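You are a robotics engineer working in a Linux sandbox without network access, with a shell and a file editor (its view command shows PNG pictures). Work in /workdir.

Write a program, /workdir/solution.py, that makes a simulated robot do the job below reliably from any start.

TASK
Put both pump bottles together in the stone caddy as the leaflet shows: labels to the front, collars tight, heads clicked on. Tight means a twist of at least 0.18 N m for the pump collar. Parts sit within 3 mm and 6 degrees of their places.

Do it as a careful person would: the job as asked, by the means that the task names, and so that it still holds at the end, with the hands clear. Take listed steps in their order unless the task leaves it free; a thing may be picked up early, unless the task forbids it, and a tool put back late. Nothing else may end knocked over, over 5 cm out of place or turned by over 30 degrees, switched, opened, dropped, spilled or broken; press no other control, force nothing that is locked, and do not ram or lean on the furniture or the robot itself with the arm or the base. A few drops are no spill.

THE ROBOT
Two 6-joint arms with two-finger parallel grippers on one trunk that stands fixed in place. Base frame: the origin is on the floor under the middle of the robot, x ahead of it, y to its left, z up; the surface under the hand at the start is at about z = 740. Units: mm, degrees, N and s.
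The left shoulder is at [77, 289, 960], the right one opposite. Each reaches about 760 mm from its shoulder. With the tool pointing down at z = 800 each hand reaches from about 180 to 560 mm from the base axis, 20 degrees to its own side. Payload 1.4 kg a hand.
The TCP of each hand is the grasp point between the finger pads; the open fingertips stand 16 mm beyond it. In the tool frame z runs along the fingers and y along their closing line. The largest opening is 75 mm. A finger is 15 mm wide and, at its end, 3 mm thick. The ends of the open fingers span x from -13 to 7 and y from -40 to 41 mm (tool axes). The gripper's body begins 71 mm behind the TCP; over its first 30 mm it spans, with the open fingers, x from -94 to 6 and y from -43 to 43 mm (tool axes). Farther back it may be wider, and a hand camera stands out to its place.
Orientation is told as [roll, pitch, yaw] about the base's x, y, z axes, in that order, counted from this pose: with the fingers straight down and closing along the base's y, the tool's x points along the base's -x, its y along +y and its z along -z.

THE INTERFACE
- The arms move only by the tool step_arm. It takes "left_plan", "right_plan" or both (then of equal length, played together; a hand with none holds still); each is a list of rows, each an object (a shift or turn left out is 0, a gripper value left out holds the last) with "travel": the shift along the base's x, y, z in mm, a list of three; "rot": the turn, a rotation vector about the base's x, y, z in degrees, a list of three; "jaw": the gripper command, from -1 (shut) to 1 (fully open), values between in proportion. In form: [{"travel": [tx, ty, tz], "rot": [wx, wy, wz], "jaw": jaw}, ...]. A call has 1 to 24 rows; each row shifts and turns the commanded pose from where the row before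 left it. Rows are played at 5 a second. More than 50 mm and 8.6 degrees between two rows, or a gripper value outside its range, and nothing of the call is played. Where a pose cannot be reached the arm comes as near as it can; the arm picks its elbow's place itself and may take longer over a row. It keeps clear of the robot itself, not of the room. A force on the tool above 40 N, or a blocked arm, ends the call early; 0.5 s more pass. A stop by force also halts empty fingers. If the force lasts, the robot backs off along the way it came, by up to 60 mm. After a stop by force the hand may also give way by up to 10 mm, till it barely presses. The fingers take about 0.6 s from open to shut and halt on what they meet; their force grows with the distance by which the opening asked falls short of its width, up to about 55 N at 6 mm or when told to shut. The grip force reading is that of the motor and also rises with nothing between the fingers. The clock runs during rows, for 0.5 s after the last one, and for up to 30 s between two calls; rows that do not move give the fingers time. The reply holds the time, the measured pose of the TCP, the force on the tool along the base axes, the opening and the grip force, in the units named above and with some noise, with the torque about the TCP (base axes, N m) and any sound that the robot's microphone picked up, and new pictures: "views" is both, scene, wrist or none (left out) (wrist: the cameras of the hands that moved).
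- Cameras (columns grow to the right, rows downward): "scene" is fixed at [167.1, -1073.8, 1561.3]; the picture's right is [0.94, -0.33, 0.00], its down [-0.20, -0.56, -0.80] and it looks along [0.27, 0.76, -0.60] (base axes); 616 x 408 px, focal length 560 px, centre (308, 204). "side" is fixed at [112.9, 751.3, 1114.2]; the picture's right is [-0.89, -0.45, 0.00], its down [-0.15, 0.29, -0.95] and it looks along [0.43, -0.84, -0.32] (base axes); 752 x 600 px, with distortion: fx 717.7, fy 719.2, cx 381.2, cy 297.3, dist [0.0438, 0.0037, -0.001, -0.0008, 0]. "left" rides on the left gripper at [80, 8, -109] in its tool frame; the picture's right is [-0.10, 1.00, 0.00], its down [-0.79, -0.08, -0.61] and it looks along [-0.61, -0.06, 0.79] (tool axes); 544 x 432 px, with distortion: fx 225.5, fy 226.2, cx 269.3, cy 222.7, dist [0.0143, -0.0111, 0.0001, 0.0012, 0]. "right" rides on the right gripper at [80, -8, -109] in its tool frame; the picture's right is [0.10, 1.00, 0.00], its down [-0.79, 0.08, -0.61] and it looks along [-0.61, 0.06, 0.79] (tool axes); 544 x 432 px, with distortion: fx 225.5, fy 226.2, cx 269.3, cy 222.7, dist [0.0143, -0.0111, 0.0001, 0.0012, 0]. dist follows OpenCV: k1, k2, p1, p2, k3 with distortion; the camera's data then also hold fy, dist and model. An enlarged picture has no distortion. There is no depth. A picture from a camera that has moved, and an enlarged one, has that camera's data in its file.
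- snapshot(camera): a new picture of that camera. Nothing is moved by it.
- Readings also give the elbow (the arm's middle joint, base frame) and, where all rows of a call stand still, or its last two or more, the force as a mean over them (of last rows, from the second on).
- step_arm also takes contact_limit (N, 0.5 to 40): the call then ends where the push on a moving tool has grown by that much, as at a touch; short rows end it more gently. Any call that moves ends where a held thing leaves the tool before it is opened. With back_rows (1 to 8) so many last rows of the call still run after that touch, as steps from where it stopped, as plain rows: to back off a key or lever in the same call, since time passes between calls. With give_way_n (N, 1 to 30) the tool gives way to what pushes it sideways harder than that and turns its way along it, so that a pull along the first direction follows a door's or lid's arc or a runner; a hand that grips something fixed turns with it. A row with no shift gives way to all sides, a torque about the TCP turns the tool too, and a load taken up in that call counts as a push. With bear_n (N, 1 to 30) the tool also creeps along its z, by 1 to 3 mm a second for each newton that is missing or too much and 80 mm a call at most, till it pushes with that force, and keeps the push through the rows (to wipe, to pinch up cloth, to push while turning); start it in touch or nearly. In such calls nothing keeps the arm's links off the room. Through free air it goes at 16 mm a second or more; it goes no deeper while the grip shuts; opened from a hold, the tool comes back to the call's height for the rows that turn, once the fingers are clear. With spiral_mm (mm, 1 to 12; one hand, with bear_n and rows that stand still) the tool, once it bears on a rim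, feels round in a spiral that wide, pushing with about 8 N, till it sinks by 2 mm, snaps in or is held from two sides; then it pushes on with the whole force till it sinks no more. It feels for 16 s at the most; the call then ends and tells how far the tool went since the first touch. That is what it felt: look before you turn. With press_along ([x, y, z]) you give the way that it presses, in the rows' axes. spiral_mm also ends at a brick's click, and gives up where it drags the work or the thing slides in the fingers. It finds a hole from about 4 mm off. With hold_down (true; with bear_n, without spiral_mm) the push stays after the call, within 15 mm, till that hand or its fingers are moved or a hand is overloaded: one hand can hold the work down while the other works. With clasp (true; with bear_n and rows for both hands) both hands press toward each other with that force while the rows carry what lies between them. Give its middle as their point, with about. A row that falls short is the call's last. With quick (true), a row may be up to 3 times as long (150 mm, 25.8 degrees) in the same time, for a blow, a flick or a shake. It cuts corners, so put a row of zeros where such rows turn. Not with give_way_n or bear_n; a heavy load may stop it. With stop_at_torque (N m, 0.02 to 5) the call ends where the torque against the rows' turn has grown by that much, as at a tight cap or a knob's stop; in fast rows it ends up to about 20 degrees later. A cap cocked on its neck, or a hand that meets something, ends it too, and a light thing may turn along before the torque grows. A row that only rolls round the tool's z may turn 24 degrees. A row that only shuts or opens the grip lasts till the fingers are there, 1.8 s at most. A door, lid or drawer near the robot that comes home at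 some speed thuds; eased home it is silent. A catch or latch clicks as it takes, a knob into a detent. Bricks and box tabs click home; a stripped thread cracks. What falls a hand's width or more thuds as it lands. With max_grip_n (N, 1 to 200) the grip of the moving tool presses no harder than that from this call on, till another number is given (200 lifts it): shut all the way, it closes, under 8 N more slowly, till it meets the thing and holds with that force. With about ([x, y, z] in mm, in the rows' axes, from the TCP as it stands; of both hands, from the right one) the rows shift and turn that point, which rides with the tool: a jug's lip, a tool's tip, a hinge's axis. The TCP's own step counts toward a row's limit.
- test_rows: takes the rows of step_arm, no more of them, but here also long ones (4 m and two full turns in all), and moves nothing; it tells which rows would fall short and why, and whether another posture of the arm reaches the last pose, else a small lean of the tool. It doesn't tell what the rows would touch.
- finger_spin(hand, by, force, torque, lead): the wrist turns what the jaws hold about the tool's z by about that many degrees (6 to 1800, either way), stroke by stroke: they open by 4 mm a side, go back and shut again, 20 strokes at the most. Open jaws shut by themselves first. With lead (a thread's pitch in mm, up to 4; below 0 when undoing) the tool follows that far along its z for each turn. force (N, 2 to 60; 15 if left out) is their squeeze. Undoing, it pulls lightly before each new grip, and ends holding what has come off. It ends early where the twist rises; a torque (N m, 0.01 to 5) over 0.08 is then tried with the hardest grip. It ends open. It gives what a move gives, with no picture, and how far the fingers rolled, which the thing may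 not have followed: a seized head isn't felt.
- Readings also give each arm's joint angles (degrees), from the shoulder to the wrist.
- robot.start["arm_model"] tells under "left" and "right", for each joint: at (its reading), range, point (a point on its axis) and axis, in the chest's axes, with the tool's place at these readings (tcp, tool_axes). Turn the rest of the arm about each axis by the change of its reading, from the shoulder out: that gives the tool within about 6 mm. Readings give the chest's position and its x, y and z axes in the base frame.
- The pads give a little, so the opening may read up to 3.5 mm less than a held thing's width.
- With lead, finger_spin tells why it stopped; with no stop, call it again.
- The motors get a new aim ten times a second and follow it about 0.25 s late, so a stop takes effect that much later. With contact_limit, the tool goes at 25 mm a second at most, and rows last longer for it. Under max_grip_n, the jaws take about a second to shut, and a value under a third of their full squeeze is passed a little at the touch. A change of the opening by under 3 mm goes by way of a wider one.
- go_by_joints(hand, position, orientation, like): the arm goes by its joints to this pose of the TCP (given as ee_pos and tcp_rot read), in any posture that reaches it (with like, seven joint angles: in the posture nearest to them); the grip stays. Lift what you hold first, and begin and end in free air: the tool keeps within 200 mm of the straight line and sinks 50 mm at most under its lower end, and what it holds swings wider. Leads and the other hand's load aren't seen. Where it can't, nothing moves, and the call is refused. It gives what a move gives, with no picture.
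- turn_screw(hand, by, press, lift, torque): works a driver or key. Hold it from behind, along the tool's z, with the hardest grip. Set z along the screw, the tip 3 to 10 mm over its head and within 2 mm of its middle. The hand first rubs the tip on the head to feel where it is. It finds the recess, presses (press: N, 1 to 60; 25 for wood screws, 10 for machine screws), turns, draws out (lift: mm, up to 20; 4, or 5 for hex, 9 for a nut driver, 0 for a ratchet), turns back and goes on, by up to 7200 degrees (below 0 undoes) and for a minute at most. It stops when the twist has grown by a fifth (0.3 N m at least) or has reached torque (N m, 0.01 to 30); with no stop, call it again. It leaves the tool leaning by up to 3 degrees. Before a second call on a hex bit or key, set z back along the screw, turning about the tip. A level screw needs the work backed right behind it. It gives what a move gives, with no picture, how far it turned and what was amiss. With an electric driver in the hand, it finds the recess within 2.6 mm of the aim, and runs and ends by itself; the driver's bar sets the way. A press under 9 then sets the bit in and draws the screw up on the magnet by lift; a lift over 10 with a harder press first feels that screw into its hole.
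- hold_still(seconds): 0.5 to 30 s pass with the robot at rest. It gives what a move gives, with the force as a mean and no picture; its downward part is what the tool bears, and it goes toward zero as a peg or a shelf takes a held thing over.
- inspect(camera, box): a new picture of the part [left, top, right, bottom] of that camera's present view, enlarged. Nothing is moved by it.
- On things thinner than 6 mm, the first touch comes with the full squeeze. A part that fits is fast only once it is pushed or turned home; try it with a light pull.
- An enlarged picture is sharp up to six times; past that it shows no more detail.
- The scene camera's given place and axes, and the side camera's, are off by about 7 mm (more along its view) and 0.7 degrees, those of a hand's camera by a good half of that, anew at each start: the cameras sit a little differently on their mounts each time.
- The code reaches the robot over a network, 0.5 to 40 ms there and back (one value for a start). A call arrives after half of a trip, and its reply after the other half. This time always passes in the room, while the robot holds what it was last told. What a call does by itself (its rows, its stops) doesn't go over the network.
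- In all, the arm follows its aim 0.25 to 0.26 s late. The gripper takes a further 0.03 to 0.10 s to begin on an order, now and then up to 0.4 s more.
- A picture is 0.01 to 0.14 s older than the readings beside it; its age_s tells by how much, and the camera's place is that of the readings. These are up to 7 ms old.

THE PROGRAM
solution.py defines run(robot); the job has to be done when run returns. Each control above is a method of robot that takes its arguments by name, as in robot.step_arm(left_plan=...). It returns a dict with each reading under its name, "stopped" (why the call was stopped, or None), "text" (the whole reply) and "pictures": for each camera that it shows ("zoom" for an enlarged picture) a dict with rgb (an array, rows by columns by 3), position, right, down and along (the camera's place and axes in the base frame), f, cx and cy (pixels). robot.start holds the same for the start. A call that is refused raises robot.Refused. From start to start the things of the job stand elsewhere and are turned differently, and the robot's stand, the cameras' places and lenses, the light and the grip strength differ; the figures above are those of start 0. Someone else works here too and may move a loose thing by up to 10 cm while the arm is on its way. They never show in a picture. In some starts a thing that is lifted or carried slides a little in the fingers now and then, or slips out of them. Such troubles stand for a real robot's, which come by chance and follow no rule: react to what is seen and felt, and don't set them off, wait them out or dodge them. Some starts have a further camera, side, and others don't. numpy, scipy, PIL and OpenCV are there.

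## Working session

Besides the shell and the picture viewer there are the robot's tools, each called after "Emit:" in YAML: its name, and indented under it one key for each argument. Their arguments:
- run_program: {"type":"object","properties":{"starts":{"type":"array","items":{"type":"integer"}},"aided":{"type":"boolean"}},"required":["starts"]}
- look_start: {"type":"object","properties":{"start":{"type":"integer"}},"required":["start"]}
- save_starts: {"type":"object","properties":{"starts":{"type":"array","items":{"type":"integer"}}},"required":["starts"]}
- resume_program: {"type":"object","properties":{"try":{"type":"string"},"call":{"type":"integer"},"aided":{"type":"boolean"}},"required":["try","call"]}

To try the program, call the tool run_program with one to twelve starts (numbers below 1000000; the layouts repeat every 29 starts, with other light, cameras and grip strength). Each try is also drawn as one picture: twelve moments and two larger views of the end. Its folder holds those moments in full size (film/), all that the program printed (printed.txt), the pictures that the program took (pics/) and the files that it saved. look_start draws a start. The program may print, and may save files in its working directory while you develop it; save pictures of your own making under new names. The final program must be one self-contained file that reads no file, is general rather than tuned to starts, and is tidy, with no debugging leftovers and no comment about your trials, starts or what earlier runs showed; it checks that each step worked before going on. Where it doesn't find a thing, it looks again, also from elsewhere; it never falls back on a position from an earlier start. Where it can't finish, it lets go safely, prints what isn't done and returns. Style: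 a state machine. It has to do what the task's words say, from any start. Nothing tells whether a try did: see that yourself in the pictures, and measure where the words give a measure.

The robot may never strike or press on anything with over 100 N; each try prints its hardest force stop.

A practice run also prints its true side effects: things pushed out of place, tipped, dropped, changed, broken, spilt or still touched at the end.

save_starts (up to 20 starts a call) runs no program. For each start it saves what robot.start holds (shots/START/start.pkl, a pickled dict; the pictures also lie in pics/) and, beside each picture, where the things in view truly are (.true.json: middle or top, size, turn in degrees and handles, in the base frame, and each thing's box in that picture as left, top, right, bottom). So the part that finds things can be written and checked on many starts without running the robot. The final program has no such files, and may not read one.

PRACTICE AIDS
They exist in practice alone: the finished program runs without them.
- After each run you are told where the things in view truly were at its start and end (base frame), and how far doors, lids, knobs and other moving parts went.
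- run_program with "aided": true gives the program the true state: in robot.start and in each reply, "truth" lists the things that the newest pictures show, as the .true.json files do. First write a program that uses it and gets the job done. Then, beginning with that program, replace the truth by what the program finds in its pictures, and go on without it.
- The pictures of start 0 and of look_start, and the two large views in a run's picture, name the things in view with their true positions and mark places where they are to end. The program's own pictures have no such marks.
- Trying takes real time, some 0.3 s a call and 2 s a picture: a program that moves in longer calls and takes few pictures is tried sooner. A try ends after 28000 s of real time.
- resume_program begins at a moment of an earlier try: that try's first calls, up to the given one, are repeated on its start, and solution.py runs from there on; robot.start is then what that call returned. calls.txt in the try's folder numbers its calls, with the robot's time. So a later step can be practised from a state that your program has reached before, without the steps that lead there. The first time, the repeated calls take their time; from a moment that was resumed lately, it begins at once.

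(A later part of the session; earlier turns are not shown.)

```bash
cd /workdir; cat src/40_belief.py src/45_scene.py src/50_rig.py
```

```text
# ---------------------------------------------------------------------------- belief

WOBBLE = np.array([0.8, 0.8, 0.8, 0.25, 0.25, 0.25])
WOBBLE_RANGE = 50.0


def variances(spread):
    return np.diag(np.square(np.asarray(spread, float)))


class Belief:
    """An error-state Kalman filter over a tree of frames."""

    def __init__(self):
        self.frames, self.covariance = [], np.zeros((0, 0))

    def enrol(self, frame, spread):
        first = len(self.covariance)
        self.frames.append(frame)
        self.covariance = np.pad(self.covariance, (0, 6))
        self.covariance[first:, first:] = variances(spread)
        return slice(first, first + 6)

    def between(self, origin, frame):
        """The pose of a frame seen from another (None is the room), and its slopes by the state."""
        if origin is None:
            return frame.pose, frame.slopes()
        placed = inv(origin.pose) @ frame.pose
        return placed, frame.slopes() - carried(placed) @ origin.slopes()

    def spread(self, origin, frame):
        slopes = self.between(origin, frame)[1]
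        return slopes @ self.covariance @ slopes.T

    def absorb(self, origin, frame, step, information, floor):
        """Takes in a best estimate of the pose between two frames, made with a prior widened by the floor."""
        placed, slopes = self.between(origin, frame)
        shared = self.covariance @ slopes.T
        spread = slopes @ shared
        loose = inv(spread + floor)
        aim = placed @ screw(spread @ loose @ step)
        for _ in range(3):
            change = shared @ loose @ step
            for other in self.frames:
                other.nudge(change[other.block])
            step = unscrew(inv(frame.pose) @ origin.pose @ aim)
        self.covariance -= shared @ information @ inv(np.eye(6) + (spread + floor) @ information) @ shared.T
        self.covariance = (self.covariance + self.covariance.T) / 2

    def expect(self, origin, frame, placed, spread, pivot=np.eye(4)):
        """Takes in that a frame must have about this pose in another, with a spread at the pivot in it."""
        floor = 1e-4 * np.eye(6)
        information = carried(pivot).T @ inv(variances(spread)) @ carried(pivot)
        miss = unscrew(inv(frame.pose) @ origin.pose @ placed)
        step = np.linalg.solve(information + inv(self.spread(origin, frame) + floor), information @ miss)
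        self.absorb(origin, frame, step, information, floor)


class Frame:
    """A pose in a parent frame (None is the room) that is known within some spread."""

    def __init__(self, belief, parent, local, spread):
        self.belief, self.parent, self.local = belief, parent, local
        self.block = belief.enrol(self, spread)

    @property
    def pose(self):
        return self.parent.pose @ self.local if self.parent else self.local

    def own_slopes(self):
        return np.eye(6)

    def slopes(self):
        """The step of this frame, in its own axes, per unit of each state."""
        slopes = np.zeros((6, len(self.belief.covariance)))
        slopes[:, self.block] = self.own_slopes()
        return slopes + carried(self.local) @ self.parent.slopes() if self.parent else slopes

    def nudge(self, step):
        self.local = self.local @ screw(step)

    def loosen(self, spread, axes=None):
        """Adds doubt, in the frame's own axes or along and about those of the given pose."""
        carry = np.eye(6) if axes is None else carried(inv(axes) @ self.pose)
        self.belief.covariance[self.block, self.block] += carry @ variances(spread) @ carry.T

    def fade(self, keep):
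        self.belief.covariance[self.block] *= keep
        self.belief.covariance[:, self.block] *= keep

    def attach(self, parent):
        """From now on the frame rides on this parent, from where it is."""
        self.local, slopes = self.belief.between(parent, self)
        self.parent = parent
        covariance = self.belief.covariance
        covariance[self.block] = slopes @ covariance
        covariance[:, self.block] = covariance @ slopes.T

    def rides_on(self, other):
        return self is other or bool(self.parent and self.parent.rides_on(other))


class Linkage(Frame):
    """The chain of joints from shoulder to tool; its states are the errors of the joint readings."""

    def __init__(self, belief, parent, joints):
        self.joints, self.offsets = joints, np.zeros(6)
        super().__init__(belief, parent, forward(joints), (0.8, 0.8, 1.2, 2.2, 2.2, 2.2))

    def own_slopes(self):
        steps = inv(self.local) @ forward(self.joints + self.offsets + 0.1 * np.eye(6))
        return 10 * np.c_[steps[:, :3, 3], rotvec(steps)].T

    def nudge(self, step):
        self.offsets = self.offsets + step
        self.bend(self.joints)

    def bend(self, joints):
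        self.joints, self.local = joints, forward(joints + self.offsets)


class Camera(Frame):
    def __init__(self, belief, parent, local, spread, name, data):
        super().__init__(belief, parent, local, spread)
        self.name, self.f, self.centre = name, data["f"], np.array([data["cx"], data["cy"]])
        self.size = np.array(np.shape(data["rgb"])[1::-1])


class Arm:
    """An arm as its motors read it, and where its tool and its camera are believed to be."""

    def __init__(self, belief, name, start):
        self.name, self.gap, self.held = name, start[name + "_finger_gap"], None
        self.shoulder = shift(*SHOULDER[name])
        self.rest = np.array([10.0 * SIDE[name], -20, 115, 75, 0, 0])
        read, picture = self.reading(start), start["pictures"][name]
        self.mount = inv(read) @ camera_pose(picture)
        self.base = Frame(belief, None, self.shoulder, (6, 6, 6, 0.8, 0.8, 0.8))
        self.linkage = Linkage(belief, self.base, inverse(inv(self.shoulder) @ read))
        self.wobble = Frame(belief, self.linkage, np.eye(4), WOBBLE)
        self.tool = Frame(belief, self.wobble, np.eye(4), (2, 2, 2, 0.6, 0.6, 0.6))
        self.camera = Camera(belief, self.tool, self.mount, (3.5, 3.5, 4.5, 0.35, 0.35, 0.35), name, picture)
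        self.aim = self.joints

    @property
    def joints(self):
        return self.linkage.joints

    def reading(self, reply):
        turn = Rotation.from_euler("xyz", reply[self.name + "_tcp_rot"], degrees=True).as_matrix()
        return pose(turn, reply[self.name + "_ee_pos"]) @ TOOL_DOWN

    def follow(self, read):
        """Takes a new reading of the tool; what was learnt about the old posture alone fades."""
        joints = inverse(inv(self.shoulder) @ read)
        keep = math.exp(-norm(joints - self.joints) / WOBBLE_RANGE)
        self.linkage.bend(joints)
        self.wobble.local = screw(keep * unscrew(self.wobble.local))
        self.wobble.fade(keep)
        self.wobble.loosen(WOBBLE * math.sqrt(1 - keep * keep))

    def tool_at(self, joints):
        return self.base.pose @ forward(joints + self.linkage.offsets) @ (self.wobble.local @ self.tool.local)

    def joints_for(self, tools):
        return inverse(inv(self.base.pose) @ tools @ inv(self.wobble.local @ self.tool.local)) - self.linkage.offsets

    def link_balls(self, joints):
        chain = links(joints + self.linkage.offsets)
        return np.concatenate([place_balls(self.base.pose @ link, balls) for link, balls in zip(chain, LINK_BALLS)], -2)

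    def balls(self, joints, gap, cargo=None):
        balls = hand_balls(round(gap))
        if cargo:
            balls = np.vstack([balls, place_balls(cargo.local, cargo.balls)])
        return np.concatenate([place_balls(self.tool_at(joints), balls), self.link_balls(joints)], -2)


class Thing(Frame):
    """A thing of the job. Its origin is at its foot, z is its axis and -y its front."""

    def __init__(self, belief, kind):
        super().__init__(belief, None, np.eye(4), np.zeros(6))
        self.kind, self.shape, self.blocks, self.known = kind, SHAPES[kind], BLOCKS[kind], False
        balls = []
        for block in self.blocks:
            radius = block.corner + math.hypot(block.half_x - block.corner, block.half_y - block.corner)
            levels = np.linspace(block.foot, block.top, 3 + int((block.top - block.foot) / max(radius, 10)))
            balls += [(0, block.y, z, radius) for z in levels[1:-1]]
        self.balls = np.array(balls)

    @property
    def middle(self):
        return apply(self.pose, self.shape.middle)

    def put(self, parent, local, spread):
        """Forgets where the thing was. The spread is along and about the room's axes, at its middle."""
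        self.parent, self.local = parent, local
        self.fade(0)
        self.unsettle(spread)

    def unsettle(self, spread):
        self.loosen(spread, shift(*self.middle))


# ---------------------------------------------------------------------------- the scene

BOTTLES = ("amber", "green")
PUMP_PARTS = ("barrel", "spring", "piston", "collar", "head")
DARK_KINDS = ("caddy", "collar", "head")


class Scene:
    """The arms, the cameras and the things, with what hides or blocks what."""

    def __init__(self, start):
        self.belief = belief = Belief()
        self.arms = [Arm(belief, name, start) for name in HANDS]
        self.fixed_cameras = [Camera(belief, None, camera_pose(data), (6, 6, 12, 0.6, 0.6, 0.6), name, data)
                              for name, data in start["pictures"].items() if name in ("scene", "side")]
        self.things = [Thing(belief, kind) for kind in ("caddy", "stand") + BOTTLES + 2 * PUMP_PARTS]
        self.caddy = self.things[0]
        self.barriers = []

    def of_kind(self, kind):
        return [thing for thing in self.things if thing.kind == kind]

    def known(self):
        return [thing for thing in self.things if thing.known]

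    def other(self, arm):
        return self.arms[arm is self.arms[0]]

    def occlusion(self, camera, thing):
        """A test of which points near the thing, given in the camera's frame, cannot be made out.

        A dark thing is lost in front of other dark things as well as behind them.
        """
        back = inv(camera.pose)
        middle = apply(back, thing.middle)
        dark = thing.kind in DARK_KINDS
        covers = [(other.shape, other.pose, 1.0, dark and other.kind in DARK_KINDS)
                  for other in self.known() if other is not thing]
        balls = np.zeros((0, 4))
        for arm in self.arms:
            tool, grow = arm.tool.pose, 1.0 if camera is arm.camera else 3.0
            covers += [(shape, tool @ shift(y=side * arm.gap / 2), grow, dark) for side, shape in FINGER_SHAPES.items()]
            covers.append((GRIPPER_SHAPE, tool, grow, dark))
            if camera is not arm.camera:
                balls = np.vstack([balls, place_balls(back, arm.link_balls(arm.joints))])
        near = []
        for shape, placed, grow, behind in covers:
            centre = apply(back @ placed, shape.middle)
            size = sum(math.asin(min(1, radius / norm(place))) for radius, place
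                       in ((shape.radius, centre), (thing.shape.radius + 20, middle)))
            if angle(centre, middle) * DEG < size:
                near.append((shape, inv(back @ placed), grow, 4 if behind else 1))

        def hidden(points):
            reach = np.clip(points @ balls[:, :3].T / (points * points).sum(1, keepdims=True), 0, 1)
            result = (norm(reach[..., None] * points[:, None] - balls[:, :3], axis=2) < balls[:, 3]).any(1)
            for shape, into, grow, stretch in near:
                result |= shape.hides(into[:3, 3], apply(into, stretch * points), grow)
            return result

        return hidden

    def obstacles(self, ignore=()):
        return self.barriers + [(thing.pose, thing.blocks) for thing in self.known() if thing not in ignore]

    @staticmethod
    def distances(balls, obstacles):
        """The distance of each ball to the table or the nearest obstacle, as far as that is under 40 mm."""
        flat = balls.reshape(-1, 4)
        points, radii = np.ascontiguousarray(flat[:, :3]), flat[:, 3]
        room = points[:, 2] - TABLE - radii
        squares = (points * points).sum(1)
        for placed, blocks in obstacles:
            size = max(norm([b.half_x, b.half_y + abs(b.y), max(b.top, -b.foot)]) for b in blocks)
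            origin = placed[:3, 3]
            near = np.flatnonzero(squares - 2 * points @ origin + origin @ origin < (size + 40 + radii) ** 2)
            if len(near):
                local = apply(inv(placed), points[near])
                for block in blocks:
                    room[near] = np.minimum(room[near], block_distance(local, block) - radii[near])
        return room.reshape(balls.shape[:-1])


# ---------------------------------------------------------------------------- moving and looking

ROW_TRAVEL, ROW_TURN, MAX_ROWS = 45.0, 8.2, 24


class Setback(Exception):
    """A step did not go as planned."""


class Rig:
    """Talks to the robot, and keeps the scene up to date with its replies."""

    def __init__(self, robot, scene):
        self.robot, self.scene, self.reply = robot, scene, robot.start

    def play(self, arm, rows, **options):
        """Plays the rows; returns why they were stopped, or None."""
        for first in range(0, len(rows), MAX_ROWS):
            self.reply = self.robot.step_arm(**{arm.name + "_plan": rows[first:first + MAX_ROWS]}, **options)
            for each in self.scene.arms:
                each.follow(each.reading(self.reply))
                each.gap = self.reply[each.name + "_finger_gap"]
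            if self.reply["stopped"]:
                break
        return self.reply["stopped"]

    @staticmethod
    def rows(postures, pace):
        """Rows along straight lines in joint space, starting and ending gently."""
        postures = np.array(postures)
        knots = np.arange(len(postures))

        def steps(at):
            tools = forward(np.stack([np.interp(at, knots, joint) for joint in postures.T], 1))
            return np.diff(tools[:, :3, 3], axis=0), rotvec(tools[1:] @ inv(tools[:-1]))

        fine = np.linspace(0, knots[-1], 20 * knots[-1] + 1)
        travel, turn = steps(fine)
        time = np.r_[0, np.maximum(norm(travel, axis=1) / ROW_TRAVEL, norm(turn, axis=1) / ROW_TURN).cumsum()] / pace
        shares = np.ones(1) if time[-1] < 0.5 else np.r_[0.5, np.ones(math.ceil(time[-1]) - 1), 0.5]
        travel, turn = steps(np.interp(np.r_[0, shares.cumsum()] / shares.sum() * time[-1], time, fine))
        return [{"travel": a.tolist(), "rot": b.tolist()} for a, b in zip(travel, turn)]

    def drive(self, arm, postures, pace=1.0, gap=None, touching=False, **options):
        """Moves the aim through the postures. In free air, where the arm comes to rest shows where it is aiming."""
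        rows = self.rows([arm.aim, *postures], pace)
        if gap is not None:
            rows[0]["jaw"] = self.jaw(gap)
        stopped = self.play(arm, rows, **options)
        arm.aim = postures[-1] + (1 if stopped else 0 if touching else 0.4) * (arm.joints - postures[-1])
        if stopped and not touching:
            raise Setback(f"the {arm.name} arm was stopped")
        return stopped

    @staticmethod
    def line(arm, goal):
        """Postures that take the tool straight to the goal."""
        start = arm.tool_at(arm.aim)
        step = unscrew(inv(start) @ goal)
        parts = np.linspace(0, 1, 2 + int(norm(step) / 12))[1:]
        return arm.joints_for(np.array([start @ screw(part * step) for part in parts]))

    def glide(self, arm, goal, pace=0.35, **options):
        postures = self.line(arm, goal)
        if leeway(postures).min() < -2:
            raise Setback(f"the {arm.name} arm does not reach")
        return self.drive(arm, postures, pace, **options)

    def settle(self, arm, goal, pace=0.35):
        """Glides to the goal, and makes up for what the joints' friction holds back."""
        for _ in range(4):
            self.glide(arm, goal, pace)
            if norm((arm.tool.pose - goal)[:3, 3]) < 1.2:
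                return

    def rise(self, arm, height, pace=0.4):
        """Straight up, as far as the arm reaches."""
        postures = self.line(arm, shift(z=height) @ arm.tool_at(arm.aim))
        postures = postures[np.minimum.accumulate(leeway(postures)) > min(-0.5, leeway(arm.joints))]
        if len(postures):
            self.drive(arm, postures, pace)

    @staticmethod
    def jaw(gap):
        return float(np.clip(2 * gap / FULL_GAP - 1, -1, 1))

    def grip(self, arm, force):
        self.play(arm, [{"jaw": -1.0}], max_grip_n=force)

    def open(self, arm, gap):
        self.play(arm, [{"jaw": self.jaw(gap)}])

    def picture(self, camera, points=None, margin=0.0):
        """A new picture, enlarged around the points if any are given; None if they are out of view."""
        if points is None:
            data = self.robot.snapshot(camera=camera.name)["pictures"][camera.name]
        else:
            local = apply(inv(camera.pose), points)
            if local[:, 2].min() < 30:
                return None
            pixels = camera.f * local[:, :2] / local[:, 2:] + camera.centre
            low, high = np.maximum(pixels.min(0), 0), np.minimum(pixels.max(0), camera.size)
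            if (high <= low).any():
                return None
            wanted = high - low + 2 * margin * camera.f / local[:, 2].mean()
            size = camera.size * np.clip((wanted / camera.size).max(), 1 / 6, 1)
            corner = np.clip((low + high - size) / 2, 0, camera.size - size)
            frame = np.round(np.r_[corner, corner + size]).astype(int).tolist()
            data = self.robot.inspect(camera=camera.name, box=frame)["pictures"]["zoom"]
        for arm in self.scene.arms:
            if camera is arm.camera:
                arm.follow(camera_pose(data) @ inv(arm.mount))
        return Picture(camera, data)


class Eyes:
    """Measures where things are whose place is roughly known."""

    def __init__(self, rig, scene):
        self.rig, self.scene, self.belief = rig, scene, scene.belief

    def fit(self, picture, frame, shape, hidden):
        placed = self.belief.between(picture.camera, frame)[0]
        middle = apply(placed, shape.middle)
        along_view = carried(inv(pose(swing(UP, middle), middle)) @ placed)
        across, deep = 0.1 + 0.0002 * norm(middle), 0.006 * norm(middle)
        floor = along_view @ variances((across, across, deep, 0.5, 0.5, 0.2)) @ along_view.T
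        fit = Fit(picture, shape, placed, self.belief.spread(picture.camera, frame) + floor, hidden)
        fit.absorb = lambda: self.belief.absorb(picture.camera, frame, fit.step, fit.information, floor)
        return fit

    def find_fingers(self, arm, picture):
        """Learns how the camera sits on its hand from the outline of the fingers."""
        shape = Shape(finger_pieces(-1, arm.gap) + finger_pieces(1, arm.gap), DARK)
        mount = arm.camera.local
        fit = self.fit(picture, arm.tool, shape, lambda points: GRIPPER_SHAPE.hides(mount[:3, 3], apply(mount, points)))
        if fit.match > 0.55:
            fit.absorb()
        return fit.match > 0.55

    def trial(self, picture, thing):
        return self.fit(picture, thing, thing.shape, self.scene.occlusion(picture.camera, thing))

    def sight(self, picture, thing):
        """True if the thing is seen about where it should be, False if it is not, None if it is hidden."""
        fit = self.trial(picture, thing)
        if fit.share < 0.2 or fit.information is None:
            return None
        if fit.match < 0.6 or fit.surprise > 30:
            return False
        fit.absorb()
        return True

    def doubt(self, origin, thing):
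        """The greatest standard deviation of the thing's middle, seen from another frame."""
        carry = carried(shift(*thing.shape.middle))[:3]
        return math.sqrt(np.linalg.eigvalsh(carry @ self.belief.spread(origin, thing) @ carry.T)[-1])

    def in_view(self, camera, thing):
        """The points of the thing's outline that the camera should see, and their share of the whole."""
        placed = inv(camera.pose) @ thing.pose
        points, _, outer = thing.shape.contour(inv(placed)[:3, 3], 80)
        local = apply(placed, points[outer])
        pixels = camera.f * local[:, :2] / np.maximum(local[:, 2:], 1) + camera.centre
        seen = (local[:, 2] > 30) & (pixels > 0).all(1) & (pixels < camera.size).all(1)
        seen[seen] = ~self.scene.occlusion(camera, thing)(local[seen])
        return apply(camera.pose, local[seen]), seen.sum() / max(len(seen), 1)

    def look(self, camera, *things, also=()):
        """One enlarged picture of the things, with a verdict on each; the others are measured if they show."""
        views = [self.in_view(camera, thing) for thing in things]
        shown = [(thing, points) for thing, (points, share) in zip(things, views) if share > 0.15]
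        picture = shown and self.rig.picture(camera, np.vstack([points for _, points in shown]),
                                             5 + 3 * max(self.doubt(camera, thing) for thing, _ in shown))
        if not picture:
            return [None] * len(things)
        for thing in also:
            self.sight(picture, thing)
        return [self.sight(picture, thing) for thing in things]
```

```bash
cd /workdir; cat src/55_plan.py src/70_job.py
```

```text
# ---------------------------------------------------------------------------- planning

# How a part is handled: the height and the width at which it is gripped, the squeeze, the widest turn of the
# closing line away from its x axis, and whether its front matters. Then heights of its foot above that of its
# bottle: when it is clear of what it goes into, when it is let go, and in the end.
Handling = namedtuple("Handling", "grip width force skew facing clear release seat")
HANDLING = {
    "amber": Handling(103.5, 34, 45, 90, True, 24, 0, 0),
    "green": Handling(103.5, 34, 45, 90, True, 24, 0, 0),
    "barrel": Handling(96, 32.4, 50, 90, False, 108, 25, 14),
    "spring": Handling(22, 16.8, 10, 90, False, 120, 109, 82),
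    "piston": Handling(35, 11.2, 15, 90, False, 120, 109, 108),
    "collar": Handling(13, 41.4, 20, 90, False, 156, 101, 101.5),
    "head": Handling(18, 34, 30, 30, True, 154, 140, 135),
}
GRIP_TURNS, GRIP_LEANS = np.meshgrid(np.arange(0, 360, 10.0), np.arange(-120, 121, 7.5), indexing="ij")
POOR_VIEW = ((GRIP_LEANS - 20) / 50) ** 2 + 4 * np.exp(-((GRIP_LEANS + 33) / 18) ** 2)
FINGER_ROOM = 14.0
HOVER = 40.0
TRAVEL_ROOM = 28.0
JOINT_LEVERS = np.array([8.0, 8, 6, 4, 3, 2])

Move = namedtuple("Move", "cost arm thing grip goal final")


def grips(kind):
    """Tool poses in the part's frame: the closing line crosses its axis, and the fingers lean about that line."""
    return shift(z=HANDLING[kind].grip) @ spin(Z, GRIP_TURNS + 90) @ TOOL_DOWN @ spin(Y, -GRIP_LEANS) @ shift(*-PAD)


def shortfall(value, comfortable, least):
    """A cost that rises from nothing at a comfortable value to one at the least that will do."""
    return np.where(value < least, np.inf, (np.maximum(comfortable - value, 0) / (comfortable - least)) ** 2)


class Planner:
    def __init__(self, scene):
        self.scene, self.random = scene, np.random.default_rng(0)

    def strain(self, arm, tools, lifts, gap, obstacles):
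        """How near the arm comes to its limits and to obstacles at each tool pose and straight above it."""
        joints = arm.joints_for(np.array([shift(z=lift) @ tools for lift in lifts]))
        cost = 4 * shortfall(leeway(joints).min(0), 20, 2)
        able = np.isfinite(cost)
        if able.any():
            room = self.scene.distances(arm.balls(joints[:, able], gap), obstacles).min(0)
            cost[able] += shortfall(room[:, :TIP_BALLS].min(1), 5, 0.5) + 4 * shortfall(room[:, TIP_BALLS:].min(1), 14, 1)
        return cost

    def grip_costs(self, arm, thing, placed, lift, ignore=()):
        """The cost of each grip on the part at this pose."""
        handling = HANDLING[thing.kind]
        tools = placed @ grips(thing.kind)
        obstacles = self.scene.obstacles((thing, *ignore)) + [(placed, thing.blocks)]
        cost = np.full(GRIP_TURNS.shape, np.inf)
        fit = (abs(wrap(2 * GRIP_TURNS)) <= 2 * handling.skew) & (tools[..., Z, Z] < 0.3)
        cost[fit] = self.strain(arm, tools[fit], (0, lift / 2, lift), handling.width + FINGER_ROOM, obstacles)
        return cost + 6 * tools[..., Z, Y] ** 2

    def fitting_costs(self, arm, thing, socket):
        """The cost of each grip for putting the part in, and the turn about the bottle's axis that goes with it."""
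        handling = HANDLING[thing.kind]
        lift = handling.clear - handling.release + 15
        cost = self.grip_costs(arm, thing, socket @ shift(z=handling.release), lift) + POOR_VIEW
        if handling.facing:
            return cost + (wrap(2 * GRIP_TURNS) / 80) ** 2 * (handling.skew < 90), 0 * GRIP_TURNS
        return np.broadcast_to(cost.min(0), cost.shape), GRIP_TURNS[cost.argmin(0), 0] - GRIP_TURNS

    def free_spots(self, thing):
        """A few places on the table where the part can be put down for a better grip."""
        spots = np.array([(x, y, TABLE + 100, 0) for x in range(320, 561, 20) for y in range(-440, 441, 20)], float)
        obstacles = self.scene.obstacles([thing])
        room = np.min([block_distance(apply(inv(placed), spots[:, :3] - 85 * UP), block)
                       for placed, blocks in obstacles for block in blocks], axis=0)
        cramped = 200 * shortfall(room - thing.shape.radius, 60, 10)
        wishes = [(380, -300), (380, 300), (330, 0), (460, -380), (460, 380)]
        return [spots[np.argmin(cramped + norm(spots[:, :2] - wish, axis=1)), :2] for wish in wishes]

    def moves(self, thing, socket, detours):
        """Ways to take the part to its place; with detours, ways to put it down where it can be gripped anew."""
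        start, all_grips = thing.pose, grips(thing.kind)
        picks = {arm: self.grip_costs(arm, thing, start, HOVER) for arm in self.scene.arms}
        fittings = {arm: self.fitting_costs(arm, thing, socket) for arm in self.scene.arms}
        moves = []
        for arm, (cost, turns) in fittings.items():
            best = np.unravel_index(np.argmin(picks[arm] + cost), cost.shape)
            moves.append(Move((picks[arm] + cost)[best], arm, thing, all_grips[best], socket @ spin(Z, turns[best]), True))
        for spot, turn in itertools.product(self.free_spots(thing) if detours else (), range(0, 360, 30)):
            rest = shift(*spot) @ spin(Z, turn) @ shift(*-thing.middle[:2]) @ start
            costs = {arm: self.grip_costs(arm, thing, rest, HOVER) for arm in self.scene.arms}
            onward = min((costs[arm] + fittings[arm][0]).min() for arm in costs)
            for arm, cost in costs.items():
                best = np.unravel_index(np.argmin(picks[arm] + cost), cost.shape)
                moves.append(Move((picks[arm] + cost)[best] + onward + 2, arm, thing, all_grips[best], rest, False))
        return [move for move in moves if np.isfinite(move.cost)]

    def route(self, arm, goal, gap):
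        """Postures that lead to the goal clear of everything, by a road map whose edges are tested when needed."""
        cargo, other = arm.held, self.scene.other(arm)
        obstacles = self.scene.obstacles([cargo])
        neighbour = other.balls(other.joints, other.gap)
        neighbour = neighbour[neighbour[:, 3] > 11]
        ends = np.array([arm.joints, goal])

        def tilts(joints):
            return angle((arm.tool_at(joints) @ cargo.local)[..., :3, Z], UP)

        def room(joints):
            balls = arm.balls(joints, gap, cargo)
            big = balls[:, balls[0, :, 3] > 11][:, ::2, None]
            apart = (norm(big[..., :3] - neighbour[:, :3], axis=-1) - big[..., 3] - neighbour[:, 3]).min((1, 2))
            free = np.minimum(self.scene.distances(balls, obstacles).min(1), apart - 20)
            return np.where(tilts(joints) > tilts(ends).max() + 25, -99, free) if cargo and cargo.kind in BOTTLES else free

        def is_free(joints):
            away = norm((joints[:, None] - ends) * JOINT_LEVERS, axis=2)
            return room(joints) >= np.minimum(TRAVEL_ROOM, (end_room - 1 + 0.15 * away).min(1))

        end_room = room(ends)
        along = np.linspace(*ends, 5)
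        tools = arm.tool_at(along)
        if cargo:
            upright = (tools @ cargo.local)[:, :3, Z]
            for tool, axis, wanted in zip(tools, upright, np.linspace(upright[0], upright[-1], 5)):
                tool[:3, :3] = swing(axis, wanted) @ tool[:3, :3]
        raised = arm.joints_for(np.array([shift(z=lift) @ tools for lift in (30, 70, 120, 180)])).reshape(-1, 6)
        scattered = self.random.normal(np.repeat(along, 16, 0) - (0, 15, 0, 0, 0, 0), (10, 15, 20, 20, 20, 20))
        nodes = np.vstack([raised, scattered, arm.rest])
        nodes = nodes[leeway(nodes) > 1]
        nodes = np.vstack([ends, nodes[is_free(nodes)]])
        lengths = norm((nodes[:, None] - nodes) * JOINT_LEVERS, axis=2) + 60
        tested = set()
        for _ in range(400):
            following = dijkstra(lengths, indices=1, return_predecessors=True)[1]
            if following[0] < 0:
                break
            path = [0]
            while path[-1] != 1:
                path.append(following[path[-1]])
            for a, b in zip(path, path[1:]):
                if (a, b) not in tested and not is_free(np.linspace(nodes[a], nodes[b], int(lengths[a, b] / 18))).all():
                    lengths[a, b] = lengths[b, a] = np.inf
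                    break
                tested.add((a, b))
            else:
                return nodes[path[1:]]
        raise Setback(f"the {arm.name} arm has no free way")


# ---------------------------------------------------------------------------- the job

POCKET_FLOOR = 8.0


class Job:
    """The state machine. Each state is a method that returns the next one."""

    def __init__(self, robot):
        self.scene = Scene(robot.start)
        self.belief = self.scene.belief
        self.rig = Rig(robot, self.scene)
        self.eyes = Eyes(self.rig, self.scene)
        self.planner = Planner(self.scene)
        self.pockets = {side: Frame(self.belief, self.scene.caddy, shift(x=POCKET_X[side], z=POCKET_FLOOR), np.zeros(6))
                        for side in BOTTLES}
        self.stacks = {side: [] for side in BOTTLES}
        self.side = self.move = None

    def run(self):
        state = self.survey
        while state:
            state = state()

    def socket(self, side):
        return (self.stacks[side] or [self.pockets[side]])[0]

    def travel(self, arm, joints, gap=None):
        other = self.scene.other(arm)
        for each, goal, width in ((other, other.rest, None), (arm, joints, gap)):
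            if abs(each.joints - goal).max() > 3 or width:
                self.rig.drive(each, self.planner.route(each, goal, width or each.gap), 0.7 if each.held else 1.0, width)

    def choose(self):
        level = min(len(stack) for stack in self.stacks.values())
        if level > len(PUMP_PARTS) - 1:
            return None
        for detours in (False, True):
            options = [(move, side) for side, stack in self.stacks.items() if len(stack) == level
                       for thing in self.scene.of_kind(((side,) + PUMP_PARTS)[level]) if thing.parent is None
                       for move in self.planner.moves(thing, self.socket(side).pose, detours)]
            if options:
                self.move, self.side = min(options, key=lambda option: option[0].cost)
                if detours or self.move.cost < 6:
                    return self.approach
        raise Setback("no way")

    def approach(self):
        arm, thing, grip = self.move.arm, self.move.thing, self.move.grip
        handling = HANDLING[thing.kind]
        self.travel(arm, arm.joints_for(shift(z=HOVER) @ thing.pose @ grip), handling.width + FINGER_ROOM)
        if not self.eyes.look(arm.camera, thing)[0]:
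            raise Setback("not there")
        self.rig.glide(arm, shift(z=HOVER - 10) @ thing.pose @ grip)
        self.rig.glide(arm, thing.pose @ grip)
        self.eyes.look(arm.camera, thing)
        self.rig.settle(arm, thing.pose @ grip)
        return self.grasp

    def grasp(self):
        arm, thing = self.move.arm, self.move.thing
        handling = HANDLING[thing.kind]
        self.rig.grip(arm, handling.force)
        if not -4.5 < arm.gap - handling.width < 2:
            raise Setback("no grip")
        arm.held = thing
        thing.attach(arm.tool)
        thing.loosen((0.7, 1.5, 0.7, 2, 3, 2), arm.tool.pose @ shift(*PAD))
        self.rig.rise(arm, HOVER)
        self.eyes.look(arm.camera, thing)
        return self.insert if self.move.final else self.set_down

    def release(self, arm, parent, spread):
        thing = arm.held
        self.rig.open(arm, HANDLING[thing.kind].width + FINGER_ROOM - 3)
        thing.attach(parent)
        thing.unsettle(spread)
        arm.held = None

    def set_down(self):
        arm, thing, goal = self.move.arm, self.move.thing, self.move.goal
        self.travel(arm, arm.joints_for(shift(z=HOVER) @ goal @ inv(thing.local)))
        self.rig.glide(arm, shift(z=5) @ goal @ inv(thing.local))
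        self.eyes.look(arm.camera, thing)
        self.rig.glide(arm, shift(z=-0.5) @ goal @ inv(thing.local), 0.1)
        self.release(arm, None, np.zeros(6))
        thing.put(None, goal, (3, 3, 0.2, 0.2, 0.2, 4))
        self.rig.rise(arm, HOVER)
        self.eyes.look(arm.camera, thing)
        return self.choose

    def insert(self):
        arm, thing = self.move.arm, self.move.thing
        handling, socket, stack = HANDLING[thing.kind], self.socket(self.side), self.stacks[self.side]
        host = {"spring": stack[1:2], "piston": stack[1:2], "collar": stack[3:4], "head": stack[3:4],
                "barrel": stack[:1]}.get(thing.kind, [self.scene.caddy])[0]
        turn = spin(Z, heading((inv(socket.pose) @ self.move.goal)[:3, X]) * (not handling.facing))

        def at(height):
            offset = np.zeros(3) if thing.kind in BOTTLES else apply(inv(socket.pose) @ host.pose, [0, 0, host.blocks[-1].top])
            return socket.pose @ shift(*offset[:2], height) @ turn @ inv(thing.local)

        self.travel(arm, arm.joints_for(at(handling.clear + 18)))
        self.eyes.look(arm.camera, host, thing, also=stack[:1])
        self.rig.glide(arm, at(handling.clear + 7))
        if thing.kind == "barrel":
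            self.rig.glide(arm, at(55))
        for camera in [arm.camera] + self.scene.fixed_cameras:
            self.eyes.look(camera, host, thing)
        self.rig.settle(arm, at(55 if thing.kind == "barrel" else handling.clear + 3))
        self.rig.glide(arm, at(handling.release), 0.06, touching=True)
        self.eyes.look(arm.camera, host, thing)
        self.release(arm, socket, np.zeros(6))
        thing.put(socket, shift(z=handling.seat) @ turn, (0.7, 0.7, 3, 1, 1, 2))
        self.rig.rise(arm, HOVER)
        for camera in [arm.camera] + self.scene.fixed_cameras:
            self.eyes.look(camera, host, thing)
        stack.append(thing)
        return self.choose


def run(robot):
    Job(robot).run()
```

```bash
cd /workdir; for f in dev/wrap.py dev/aid.py dev/trace.py dev/state.py dev/fake.py dev/lib.py dev/sub.py dev/layouts.py dev/build.py dev/L dev/ov.sh dev/mont.py; do echo "#### $f"; cat $f; done
```

```text
#### dev/wrap.py
import os as _os, time as _time, pickle as _pickle
np.set_printoptions(precision=1,suppress=True,linewidth=220)
class DEV:
    f=None;n=0;calls=0;truth={};t=0;pics=True;raw=False
def log(*a):
    if DEV.f is None: DEV.f=open('log.txt','w');_os.makedirs('ov',exist_ok=True)
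    print(f'[{DEV.calls} t{DEV.t:.0f} c{_time.process_time():.0f}]',*[round(float(x),2) if isinstance(x,(float,np.floating)) else x for x in a],file=DEV.f,flush=True)
KIND={'stone caddy':'caddy','hand wash bottle':'amber','dish soap bottle':'green','pump barrel':'barrel','pump spring':'spring','pump piston':'piston','pump collar':'collar','pump head':'head','pump stand':'stand'}
class Spy:
    def __init__(s,robot): s._r=robot;s.start=robot.start;s.Refused=robot.Refused;DEV.truth=robot.start.get('truth') or []
    def __getattr__(s,name):
        def call(**kw):
            r=getattr(s._r,name)(**kw);DEV.calls+=1;DEV.t=r.get('time',DEV.t);DEV.last=r
            if r.get('pictures'): DEV.truth=r.get('truth') or []
            if name=='step_arm':
                h='left' if 'left_plan' in kw else 'right';rows=kw[h+'_plan']
                extra=[l for l in r['text'].splitlines() if not l.startswith(('left_','right_','time','chest'))]
                log('   ',h,len(rows),'rows',np.sum([x.get('travel',[0,0,0]) for x in rows],0),{k:v for k,v in kw.items() if 'plan' not in k} or '','->',np.array(r[h+'_ee_pos']),'F',np.array(r[h+'_contact_force']),'T',r[h+'_ft_torque'],'gap',r[h+'_finger_gap'],r[h+'_grasp_force'],'STOP '+str(r['stopped']) if r['stopped'] else '',' | '.join(extra)[:400])
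            return r
        return call
def true_of(thing):
    c=[t for t in DEV.truth if KIND.get(t['name'])==thing.kind]
    return min(c,key=lambda t:norm(t['centre']-thing.middle)) if c else None
def centre_of(thing):
    p=apply(thing.pose,thing.shape.points);return thing.middle
def tell(thing):
    t=true_of(thing);T=thing.pose
    return f"{thing.kind} at {thing.middle} tilt {angle(T[:3,2],UP):.1f} yaw {heading(T[:3,0]):.1f}"+(f" TRUE d={thing.middle-t['centre']} tilt {t.get('tilt')} yaw {t['yaw']}" if t else '')
def overlay(picture,fit,label,coil=False):
    im=(fit.picture.smooth.clip(0,255).astype(np.uint8) if coil else picture.rgb)[...,::-1].copy()
    t=fit.trace;found=getattr(fit,'found',None)
    if found is None or len(found)!=len(t.pixels): found=np.zeros(len(t.pixels),bool)
    for x,o,f in zip(t.pixels,t.outer,found): cv2.circle(im,tuple(int(v) for v in np.round(x)),1,((0,255,0) if o else (255,255,0)) if f else ((0,0,255) if o else (255,0,255)),-1)
    cv2.putText(im,label,(3,18),0,.6,(0,255,255),2);return im
_fit=Eyes.fit
def _devfit(self,picture,frame,shape,hidden):
    fit=_fit(self,picture,frame,shape,hidden);DEV.n+=1;kind=getattr(frame,'kind','fingers')
    label=f'{DEV.n} {picture.camera.name} {kind} m{fit.match:.2f} s{fit.share:.2f} x{fit.surprise:.0f}'
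    if DEV.pics: log('  fit',label,'step',fit.step,f'scale {fit.scale:.1f}');cv2.imwrite(f'ov/{DEV.n:03d}.jpg',overlay(picture,fit,label,shape.coiled and 'COIL' in _os.environ),[1,88])
    ab=fit.absorb
    def absorb():
        ab()
        if kind!='fingers': log('      ',tell(frame))
    fit.absorb=absorb
    return fit
Eyes.fit=_devfit
#### dev/aid.py
def lying_barrel(middle,turn):
    T=spin(Z,turn)@spin(X,84)
    low=apply(T,SHAPES['barrel'].points)[:,2].min();m=apply(T,SHAPES['barrel'].middle)
    return shift(middle[0]-m[0],middle[1]-m[1],TABLE-low)@T
def _survey(self):
    sc,ey,rig=self.scene,self.eyes,self.rig;st=rig.robot.start
    for a in sc.arms: ey.find_fingers(a,Picture(a.camera,st['pictures'][a.name]))
    tr={(t['name'],tuple(t['centre'])):t for t in st['truth']}
    for a in sc.arms:
        rig.drive(a,[a.rest])
    for c in sc.fixed_cameras:
        rig.picture(c);tr.update({(t['name'],tuple(t['centre'])):t for t in DEV.truth})
    for t in tr.values():
        k=KIND.get(t['name'])
        if k:
            if any(x.known and norm(x.middle-t['centre'])<15 for x in sc.of_kind(k)): continue
            th=[x for x in sc.of_kind(k) if not x.known][0];T=shift(*t['centre'][:2],740)@spin(Z,t['yaw'])
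            if k=='head': T=T@shift(y=10.5)
            if k=='barrel': T=lying_barrel(t['centre'],t['yaw'])
            th.put(None,T,(2,2,.2,.2,.2,0 if k in PUMP_PARTS[:4] else 2));th.known=True
    sc.barriers.append((shift(sc.things[1].middle[0]+295,-100,873)@spin(Z,-90)@spin(X,-36),[Block(300,8,0,-165,165)]))
    for c in sc.fixed_cameras:
        for th in sc.things[:4]: ey.look(c,th)
    for a in sc.arms:
        b=heading(sc.caddy.middle-SHOULDER[a.name]);self.travel(a,np.array([b,15,90,70,0,0]));ey.look(a.camera,sc.caddy)
    return self.choose
Job.survey=_survey
#### dev/trace.py
def _traced(name):
    f=getattr(Job,name)
    def g(self,*a):
        log('==',name);_os.makedirs('st',exist_ok=True);dump_state(self,f'st/{DEV.calls}_{name}.pkl')
        r=f(self,*a)
        if name=='choose' and r and self.move:
            m=self.move;log('MOVE',m.thing.kind,self.side,m.arm.name,'cost',m.cost,'final',m.final,'lean',angle(m.grip[:3,2],-UP)*np.sign(-m.grip[2,0]),'pick',m.arm.joints_for(m.thing.pose@m.grip),'put',m.arm.joints_for(m.goal@m.grip))
        if name=='insert': t=self.move.thing;log('SEAT',t.kind,unscrew(t.local),'tilt',angle(t.local[:3,2],UP))
        return r
    g.__name__=name;setattr(Job,name,g)
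for _n in 'survey choose approach grasp set_down insert'.split(): _traced(_n)
def run(robot):
    import traceback
    job=Job(Spy(robot))
    try: job.run()
    except Exception: log(traceback.format_exc());print(traceback.format_exc()[-200:])
#### dev/state.py
def _names():
    g=globals();d={k:v for k,v in g.items() if isinstance(v,type) and v.__module__==Belief.__module__}
    d.update({'shape:'+k:v for k,v in SHAPES.items()});return d
def dump_state(obj,path):
    ids={id(v):k for k,v in _names().items()}
    class P(_pickle.Pickler):
        def persistent_id(s,o):
            if isinstance(o,Spy): return 'robot'
            if isinstance(o,dict) and 'pictures' in o: return 'reply'
            return ids.get(id(o))
    P(open(path,'wb')).dump(obj)
def load_state(path,robot=None):
    d=_names();d['robot']=robot;d['reply']=robot and robot.start
    class U(_pickle.Unpickler):
        def persistent_load(s,k): return d[k]
    return U(open(path,'rb')).load()
def resume(path,robot):
    job=load_state('/workdir/runs/'+path,Spy(robot))
    if 'left_ee_pos' in robot.start:
        for a in job.scene.arms: a.follow(a.reading(robot.start));a.aim=a.joints;a.gap=robot.start[a.name+'_finger_gap']
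    return job
def truths(*words):
    return ' '.join(f"{t['name'].split()[-1]} {[int(v) for v in t['centre']]} z{[int(v) for v in t.get('foot_top_z',[])]} y{t['yaw']:.0f} t{t.get('tilt')};" for t in DEV.last.get('truth',[]) if any(w in t['name'] for w in words) and (t['centre'][2]>780 or 'caddy' in t['name']))
#### dev/fake.py
"""Offline robot that serves the mosaics of runs/021_*"""
import pickle,cv2,numpy as np
STARTS=[30,31,33,35,36,37,40,41,42,44,45,47]
KIND={'stone caddy':'caddy','hand wash bottle':'amber','dish soap bottle':'green','pump barrel':'barrel','pump spring':'spring','pump piston':'piston','pump collar':'collar','pump head':'head','pump stand':'stand','leaflet':'leaflet'}
class Fake:
    def __init__(s,n):
        s.dir=f'/workdir/runs/021_start{n}/';d=pickle.load(open(s.dir+'views.pkl','rb'));s.start,s.views,s.truth=d['start'],d['views'],d['truth'];s.n=0
    def go(s,tag):
        s.name,s.wide,s.reply=s.views[tag];s.M=None;s.tag=tag;s.reply['stopped']=None
    def step_arm(s,**k): return s.reply
    def snapshot(s,camera): s.n+=1;return {'pictures':{camera:s.wide}}
    def inspect(s,camera,box):
        s.n+=1
        if s.M is None: s.M=cv2.imread(s.dir+s.tag+'.jpg')[...,::-1]
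        w=s.wide;H,W=w['rgb'].shape[:2];l,t,r,b=box;k=W/(r-l)
        im=cv2.resize(s.M[6*t:6*b,6*l:6*r],None,fx=k/6,fy=k/6,interpolation=cv2.INTER_AREA)
        return {'pictures':{'zoom':dict(w,rgb=im,f=w['f']*k,cx=(w['cx']-l)*k,cy=(w['cy']-t)*k,dist=None)}}
#### dev/lib.py
import glob as _g
for _f in sorted(_g.glob('/workdir/src/*.py')): exec(compile(open(_f).read(),_f,'exec'))
np.set_printoptions(precision=2,suppress=True,linewidth=200)
def true_pose(k,t):
    T=shift(*t['centre'][:2],740)@spin(Z,t['yaw'])
    if k=='head': T=T@shift(y=10.5)
    if k=='barrel':
        T=spin(Z,t['yaw'])@spin(X,84);low=apply(T,SHAPES['barrel'].points)[:,2].min();m=apply(T,SHAPES['barrel'].middle)
        T=shift(t['centre'][0]-m[0],t['centre'][1]-m[1],TABLE-low)@T
    return T
#### dev/sub.py
def sub(f,*pairs):
    f='/workdir/'+f;s=open(f).read()
    for a,b in zip(pairs[::2],pairs[1::2]):
        assert s.count(a)==1,(f,s.count(a),a[:70]);s=s.replace(a,b)
    open(f,'w').write(s)
def between(f,a,b,new):
    """replace from marker a up to (not including) marker b"""
    f='/workdir/'+f;s=open(f).read();assert s.count(a)==1,(f,s.count(a),a);i=s.index(a);j=s.index(b,i+len(a)) if b else len(s)
    open(f,'w').write(s[:i]+new+s[j:])
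#### dev/layouts.py
import json,glob,numpy as np
def layout(s):
    th={}
    for f in glob.glob(f'/workdir/shots/{s}/pics/*.true.json'):
        for t in json.load(open(f))['things']: th[(t['name'],tuple(t['centre']))]=t
    return list(th.values())
#### dev/build.py
#!/usr/bin/env python3
"""build.py [extra dev files...]  -> solution.py (no args: the clean final program)"""
import glob,sys
s=''.join(open(f).read() for f in sorted(glob.glob('/workdir/src/*.py'))).rstrip('\n')+'\n'
for f in sys.argv[1:]: s+='\n\n'+(open(f).read() if f.endswith('.py') else f)+'\n'
compile(s,'solution.py','exec');open('/workdir/solution.py','w').write(s);print(len(s.splitlines()),'lines')
#### dev/L
#!/bin/bash
# L run_start [regex] : compact log
sed -E 's/(left|right) joints allow a turn about the tool.s z of: \[[^]]*\]//; s/ +/ /g' /workdir/runs/$1/log.txt | grep -E "${2:-.}" | cut -c1-${W:-210}
#### dev/ov.sh
#!/bin/bash
# ov.sh dir cols width n1 n2 ...
d=$1;c=$2;w=$3;shift 3;f=();for n in "$@"; do f+=($(printf "$d/ov/%03d.jpg" $((10#$n)))); done
python /workdir/dev/mont.py /workdir/tmp/a.png $c $w "${f[@]}"
#### dev/mont.py
#!/usr/bin/env python3
import sys, cv2, numpy as np
def mont(files,out,cols=2,w=None,label=True):
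    ims=[]
    for f in files:
        im=cv2.imread(f) if isinstance(f,str) else f
        if w: im=cv2.resize(im,(w,int(im.shape[0]*w/im.shape[1])),interpolation=cv2.INTER_AREA if w<im.shape[1] else cv2.INTER_CUBIC)
        im=im.copy()
        if isinstance(f,str) and label and '/ov/' not in f: cv2.putText(im,'/'.join(f.replace('/pics','').split('/')[-2:])[:-4],(3,12),0,0.4,(0,255,255),1)
        ims.append(im)
    H=max(i.shape[0] for i in ims);W=max(i.shape[1] for i in ims)
    rows=(len(ims)+cols-1)//cols
    M=np.zeros((rows*H,cols*W,3),np.uint8)
    for k,i in enumerate(ims): M[k//cols*H:k//cols*H+i.shape[0],k%cols*W:k%cols*W+i.shape[1]]=i
    cv2.imwrite(out,M)
if __name__=='__main__':
    mont(sys.argv[4:],sys.argv[1],int(sys.argv[2]),int(sys.argv[3]) or None)
```

```bash
cd /workdir; cat tmp/t3.py; echo ------; cat tmp/t2.py; echo -----; cat exp/h.py; ls exp; ls shots | head -50; ls runs
```

```text
from dev.lib import *
from dev.fake import KIND
from dev.layouts import layout
import pickle,sys,time
class R: pass
for n in map(int,sys.argv[1:]):
    r=R();r.start=pickle.load(open(f'shots/{n}/start.pkl','rb'));job=Job(r);sc=job.scene;sc.barriers.append((np.eye(4),[Block(160,500,0,0,850)]))
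    for t in layout(n):
        k=KIND[t['name']]
        if k=='leaflet': continue
        th=[x for x in sc.of_kind(k) if not x.known][0];th.put(None,true_pose(k,t),(1,1,.2,.2,.2,1));th.known=True
    s='';t0=time.process_time()
    for level in range(6):
        for side in BOTTLES:
            kind=((side,)+PUMP_PARTS)[level];c=[t for t in sc.of_kind(kind) if t.known and t.parent is None]
            if not c: continue
            th=c[0];so=job.socket(side);m=min(job.planner.moves(th,so.pose,False),key=lambda m:m.cost,default=None)
            if not m or m.cost>6: m=min(job.planner.moves(th,so.pose,True),key=lambda m:m.cost,default=None)
            s+=f' {kind[:2]}:'+(f"{m.cost:.0f}{m.arm.name[0]}{'' if m.final else '*'}" if m else f'NONE{th.middle[:2].round()}pick{min(job.planner.grip_costs(a,th,th.pose,40).min() for a in sc.arms):.0f}')
            th.put(so,shift(z=HANDLING[kind].seat),np.zeros(6));job.stacks[side].append(th)
    print(n,s,f'{time.process_time()-t0:.0f}s',flush=True)
------
from dev.lib import *
from dev.fake import *
import pickle
out=[]
for n in STARTS:
    f=Fake(n);sc=Scene(f.start);rig=Rig(f,sc);ey=Eyes(rig,sc)
    for t in f.truth:
        k=KIND[t['name']]
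        if k=='leaflet' or any(x.known and norm(x.middle-t['centre'])<15 for x in sc.of_kind(k)): continue
        th=[x for x in sc.of_kind(k) if not x.known][0];th.put(None,true_pose(k,t),(1,1,.2,.2,.2,1));th.known=True
    for tag in f.views:
        f.go(tag);rig.play(sc.arms[0],[{}]);c=[c for c in sc.fixed_cameras+[a.camera for a in sc.arms] if c.name==f.name][0]
        for th in sc.known():
            if th.kind not in('caddy','amber','green'): continue
            pts,share=ey.in_view(c,th)
            if share<.3: continue
            ey.look(c,th);pts,share=ey.in_view(c,th);p=len(pts) and rig.picture(c,pts,8)
            if not p or not ey.sight(p,th): continue
            hid=sc.occlusion(c,th)
            for turn in ((0,180) if th.kind=='caddy' else (0,90,180,270)):
                T=inv(c.pose)@th.pose@spin(Z,turn)
                if th.kind=='caddy': a,b=np.meshgrid(np.arange(-95,95,.5),np.arange(-27,-47,-.5));P=np.stack([a,b,0*a+32],-1);nrm=T[:3,2]
                else: a,b=np.meshgrid(np.arange(-25,25,.5),np.arange(85,0,-.5));P=np.stack([a,0*a-25,b],-1);nrm=-T[:3,1]
                L=apply(T,P);px=p.pixels(L);ang=angle(-L.mean((0,1)),nrm)
                if ang<80: out.append(dict(n=n,tag=tag,kind=th.kind,turn=turn,ang=ang,scale=p.f/norm(L.mean((0,1))),im=p.sample(px),vis=(p.holds(px)[::4,::4].ravel()&~hid(L[::4,::4].reshape(-1,3))).reshape(L[::4,::4].shape[:2])))
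pickle.dump(out,open('tmp/faces.pkl','wb'))
-----
def strokes(job,thing,socket,height):
    best=[]
    for arm in job.scene.arms:
        cost=job.planner.grip_costs(arm,thing,socket.pose@shift(z=height),10,ignore=[t for t in job.scene.things if t.rides_on(socket) and t is not socket])
        for j in range(cost.shape[1]):
            for i in range(36):
                n=0;worst=0
                while n<36 and cost[(i-n)%36,j]<3.5: n+=1
                if n>2: best.append((n-1,arm.name,GRIP_LEANS[0,j],i,j))
    best.sort(reverse=True)

    return best[0]
def jac(q):
    T=forward(q);S=forward(q+0.01*np.eye(6))
    return np.c_[(S[:,:3,3]-T[:3,3])/1000/(0.01*DEG),rotvec(S@inv(T))/0.01].T
base0.py
e1.py
e10.py
e2.py
e3.py
e4.py
e5.py
e6.py
e7.py
e8.py
e9.py
h.py
0
1
10
11
12
13
14
15
16
17
18
19
2
3
4
5
6
7
8
9
001_start0
003_start0
004_start0
004_start10
004_start5
004_start9
005_start0
006_start0
007_start0
008_start0
008_start5
008_start9
009_start0
010_start0
011_start0
012_start9
013_start9
014_start9
015_start9
016_start9
017_start9
018_start9
019_start9
020_start9
021_start30
021_start31
021_start33
021_start35
021_start36
021_start37
021_start40
021_start41
021_start42
021_start44
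021_start45
021_start47
```

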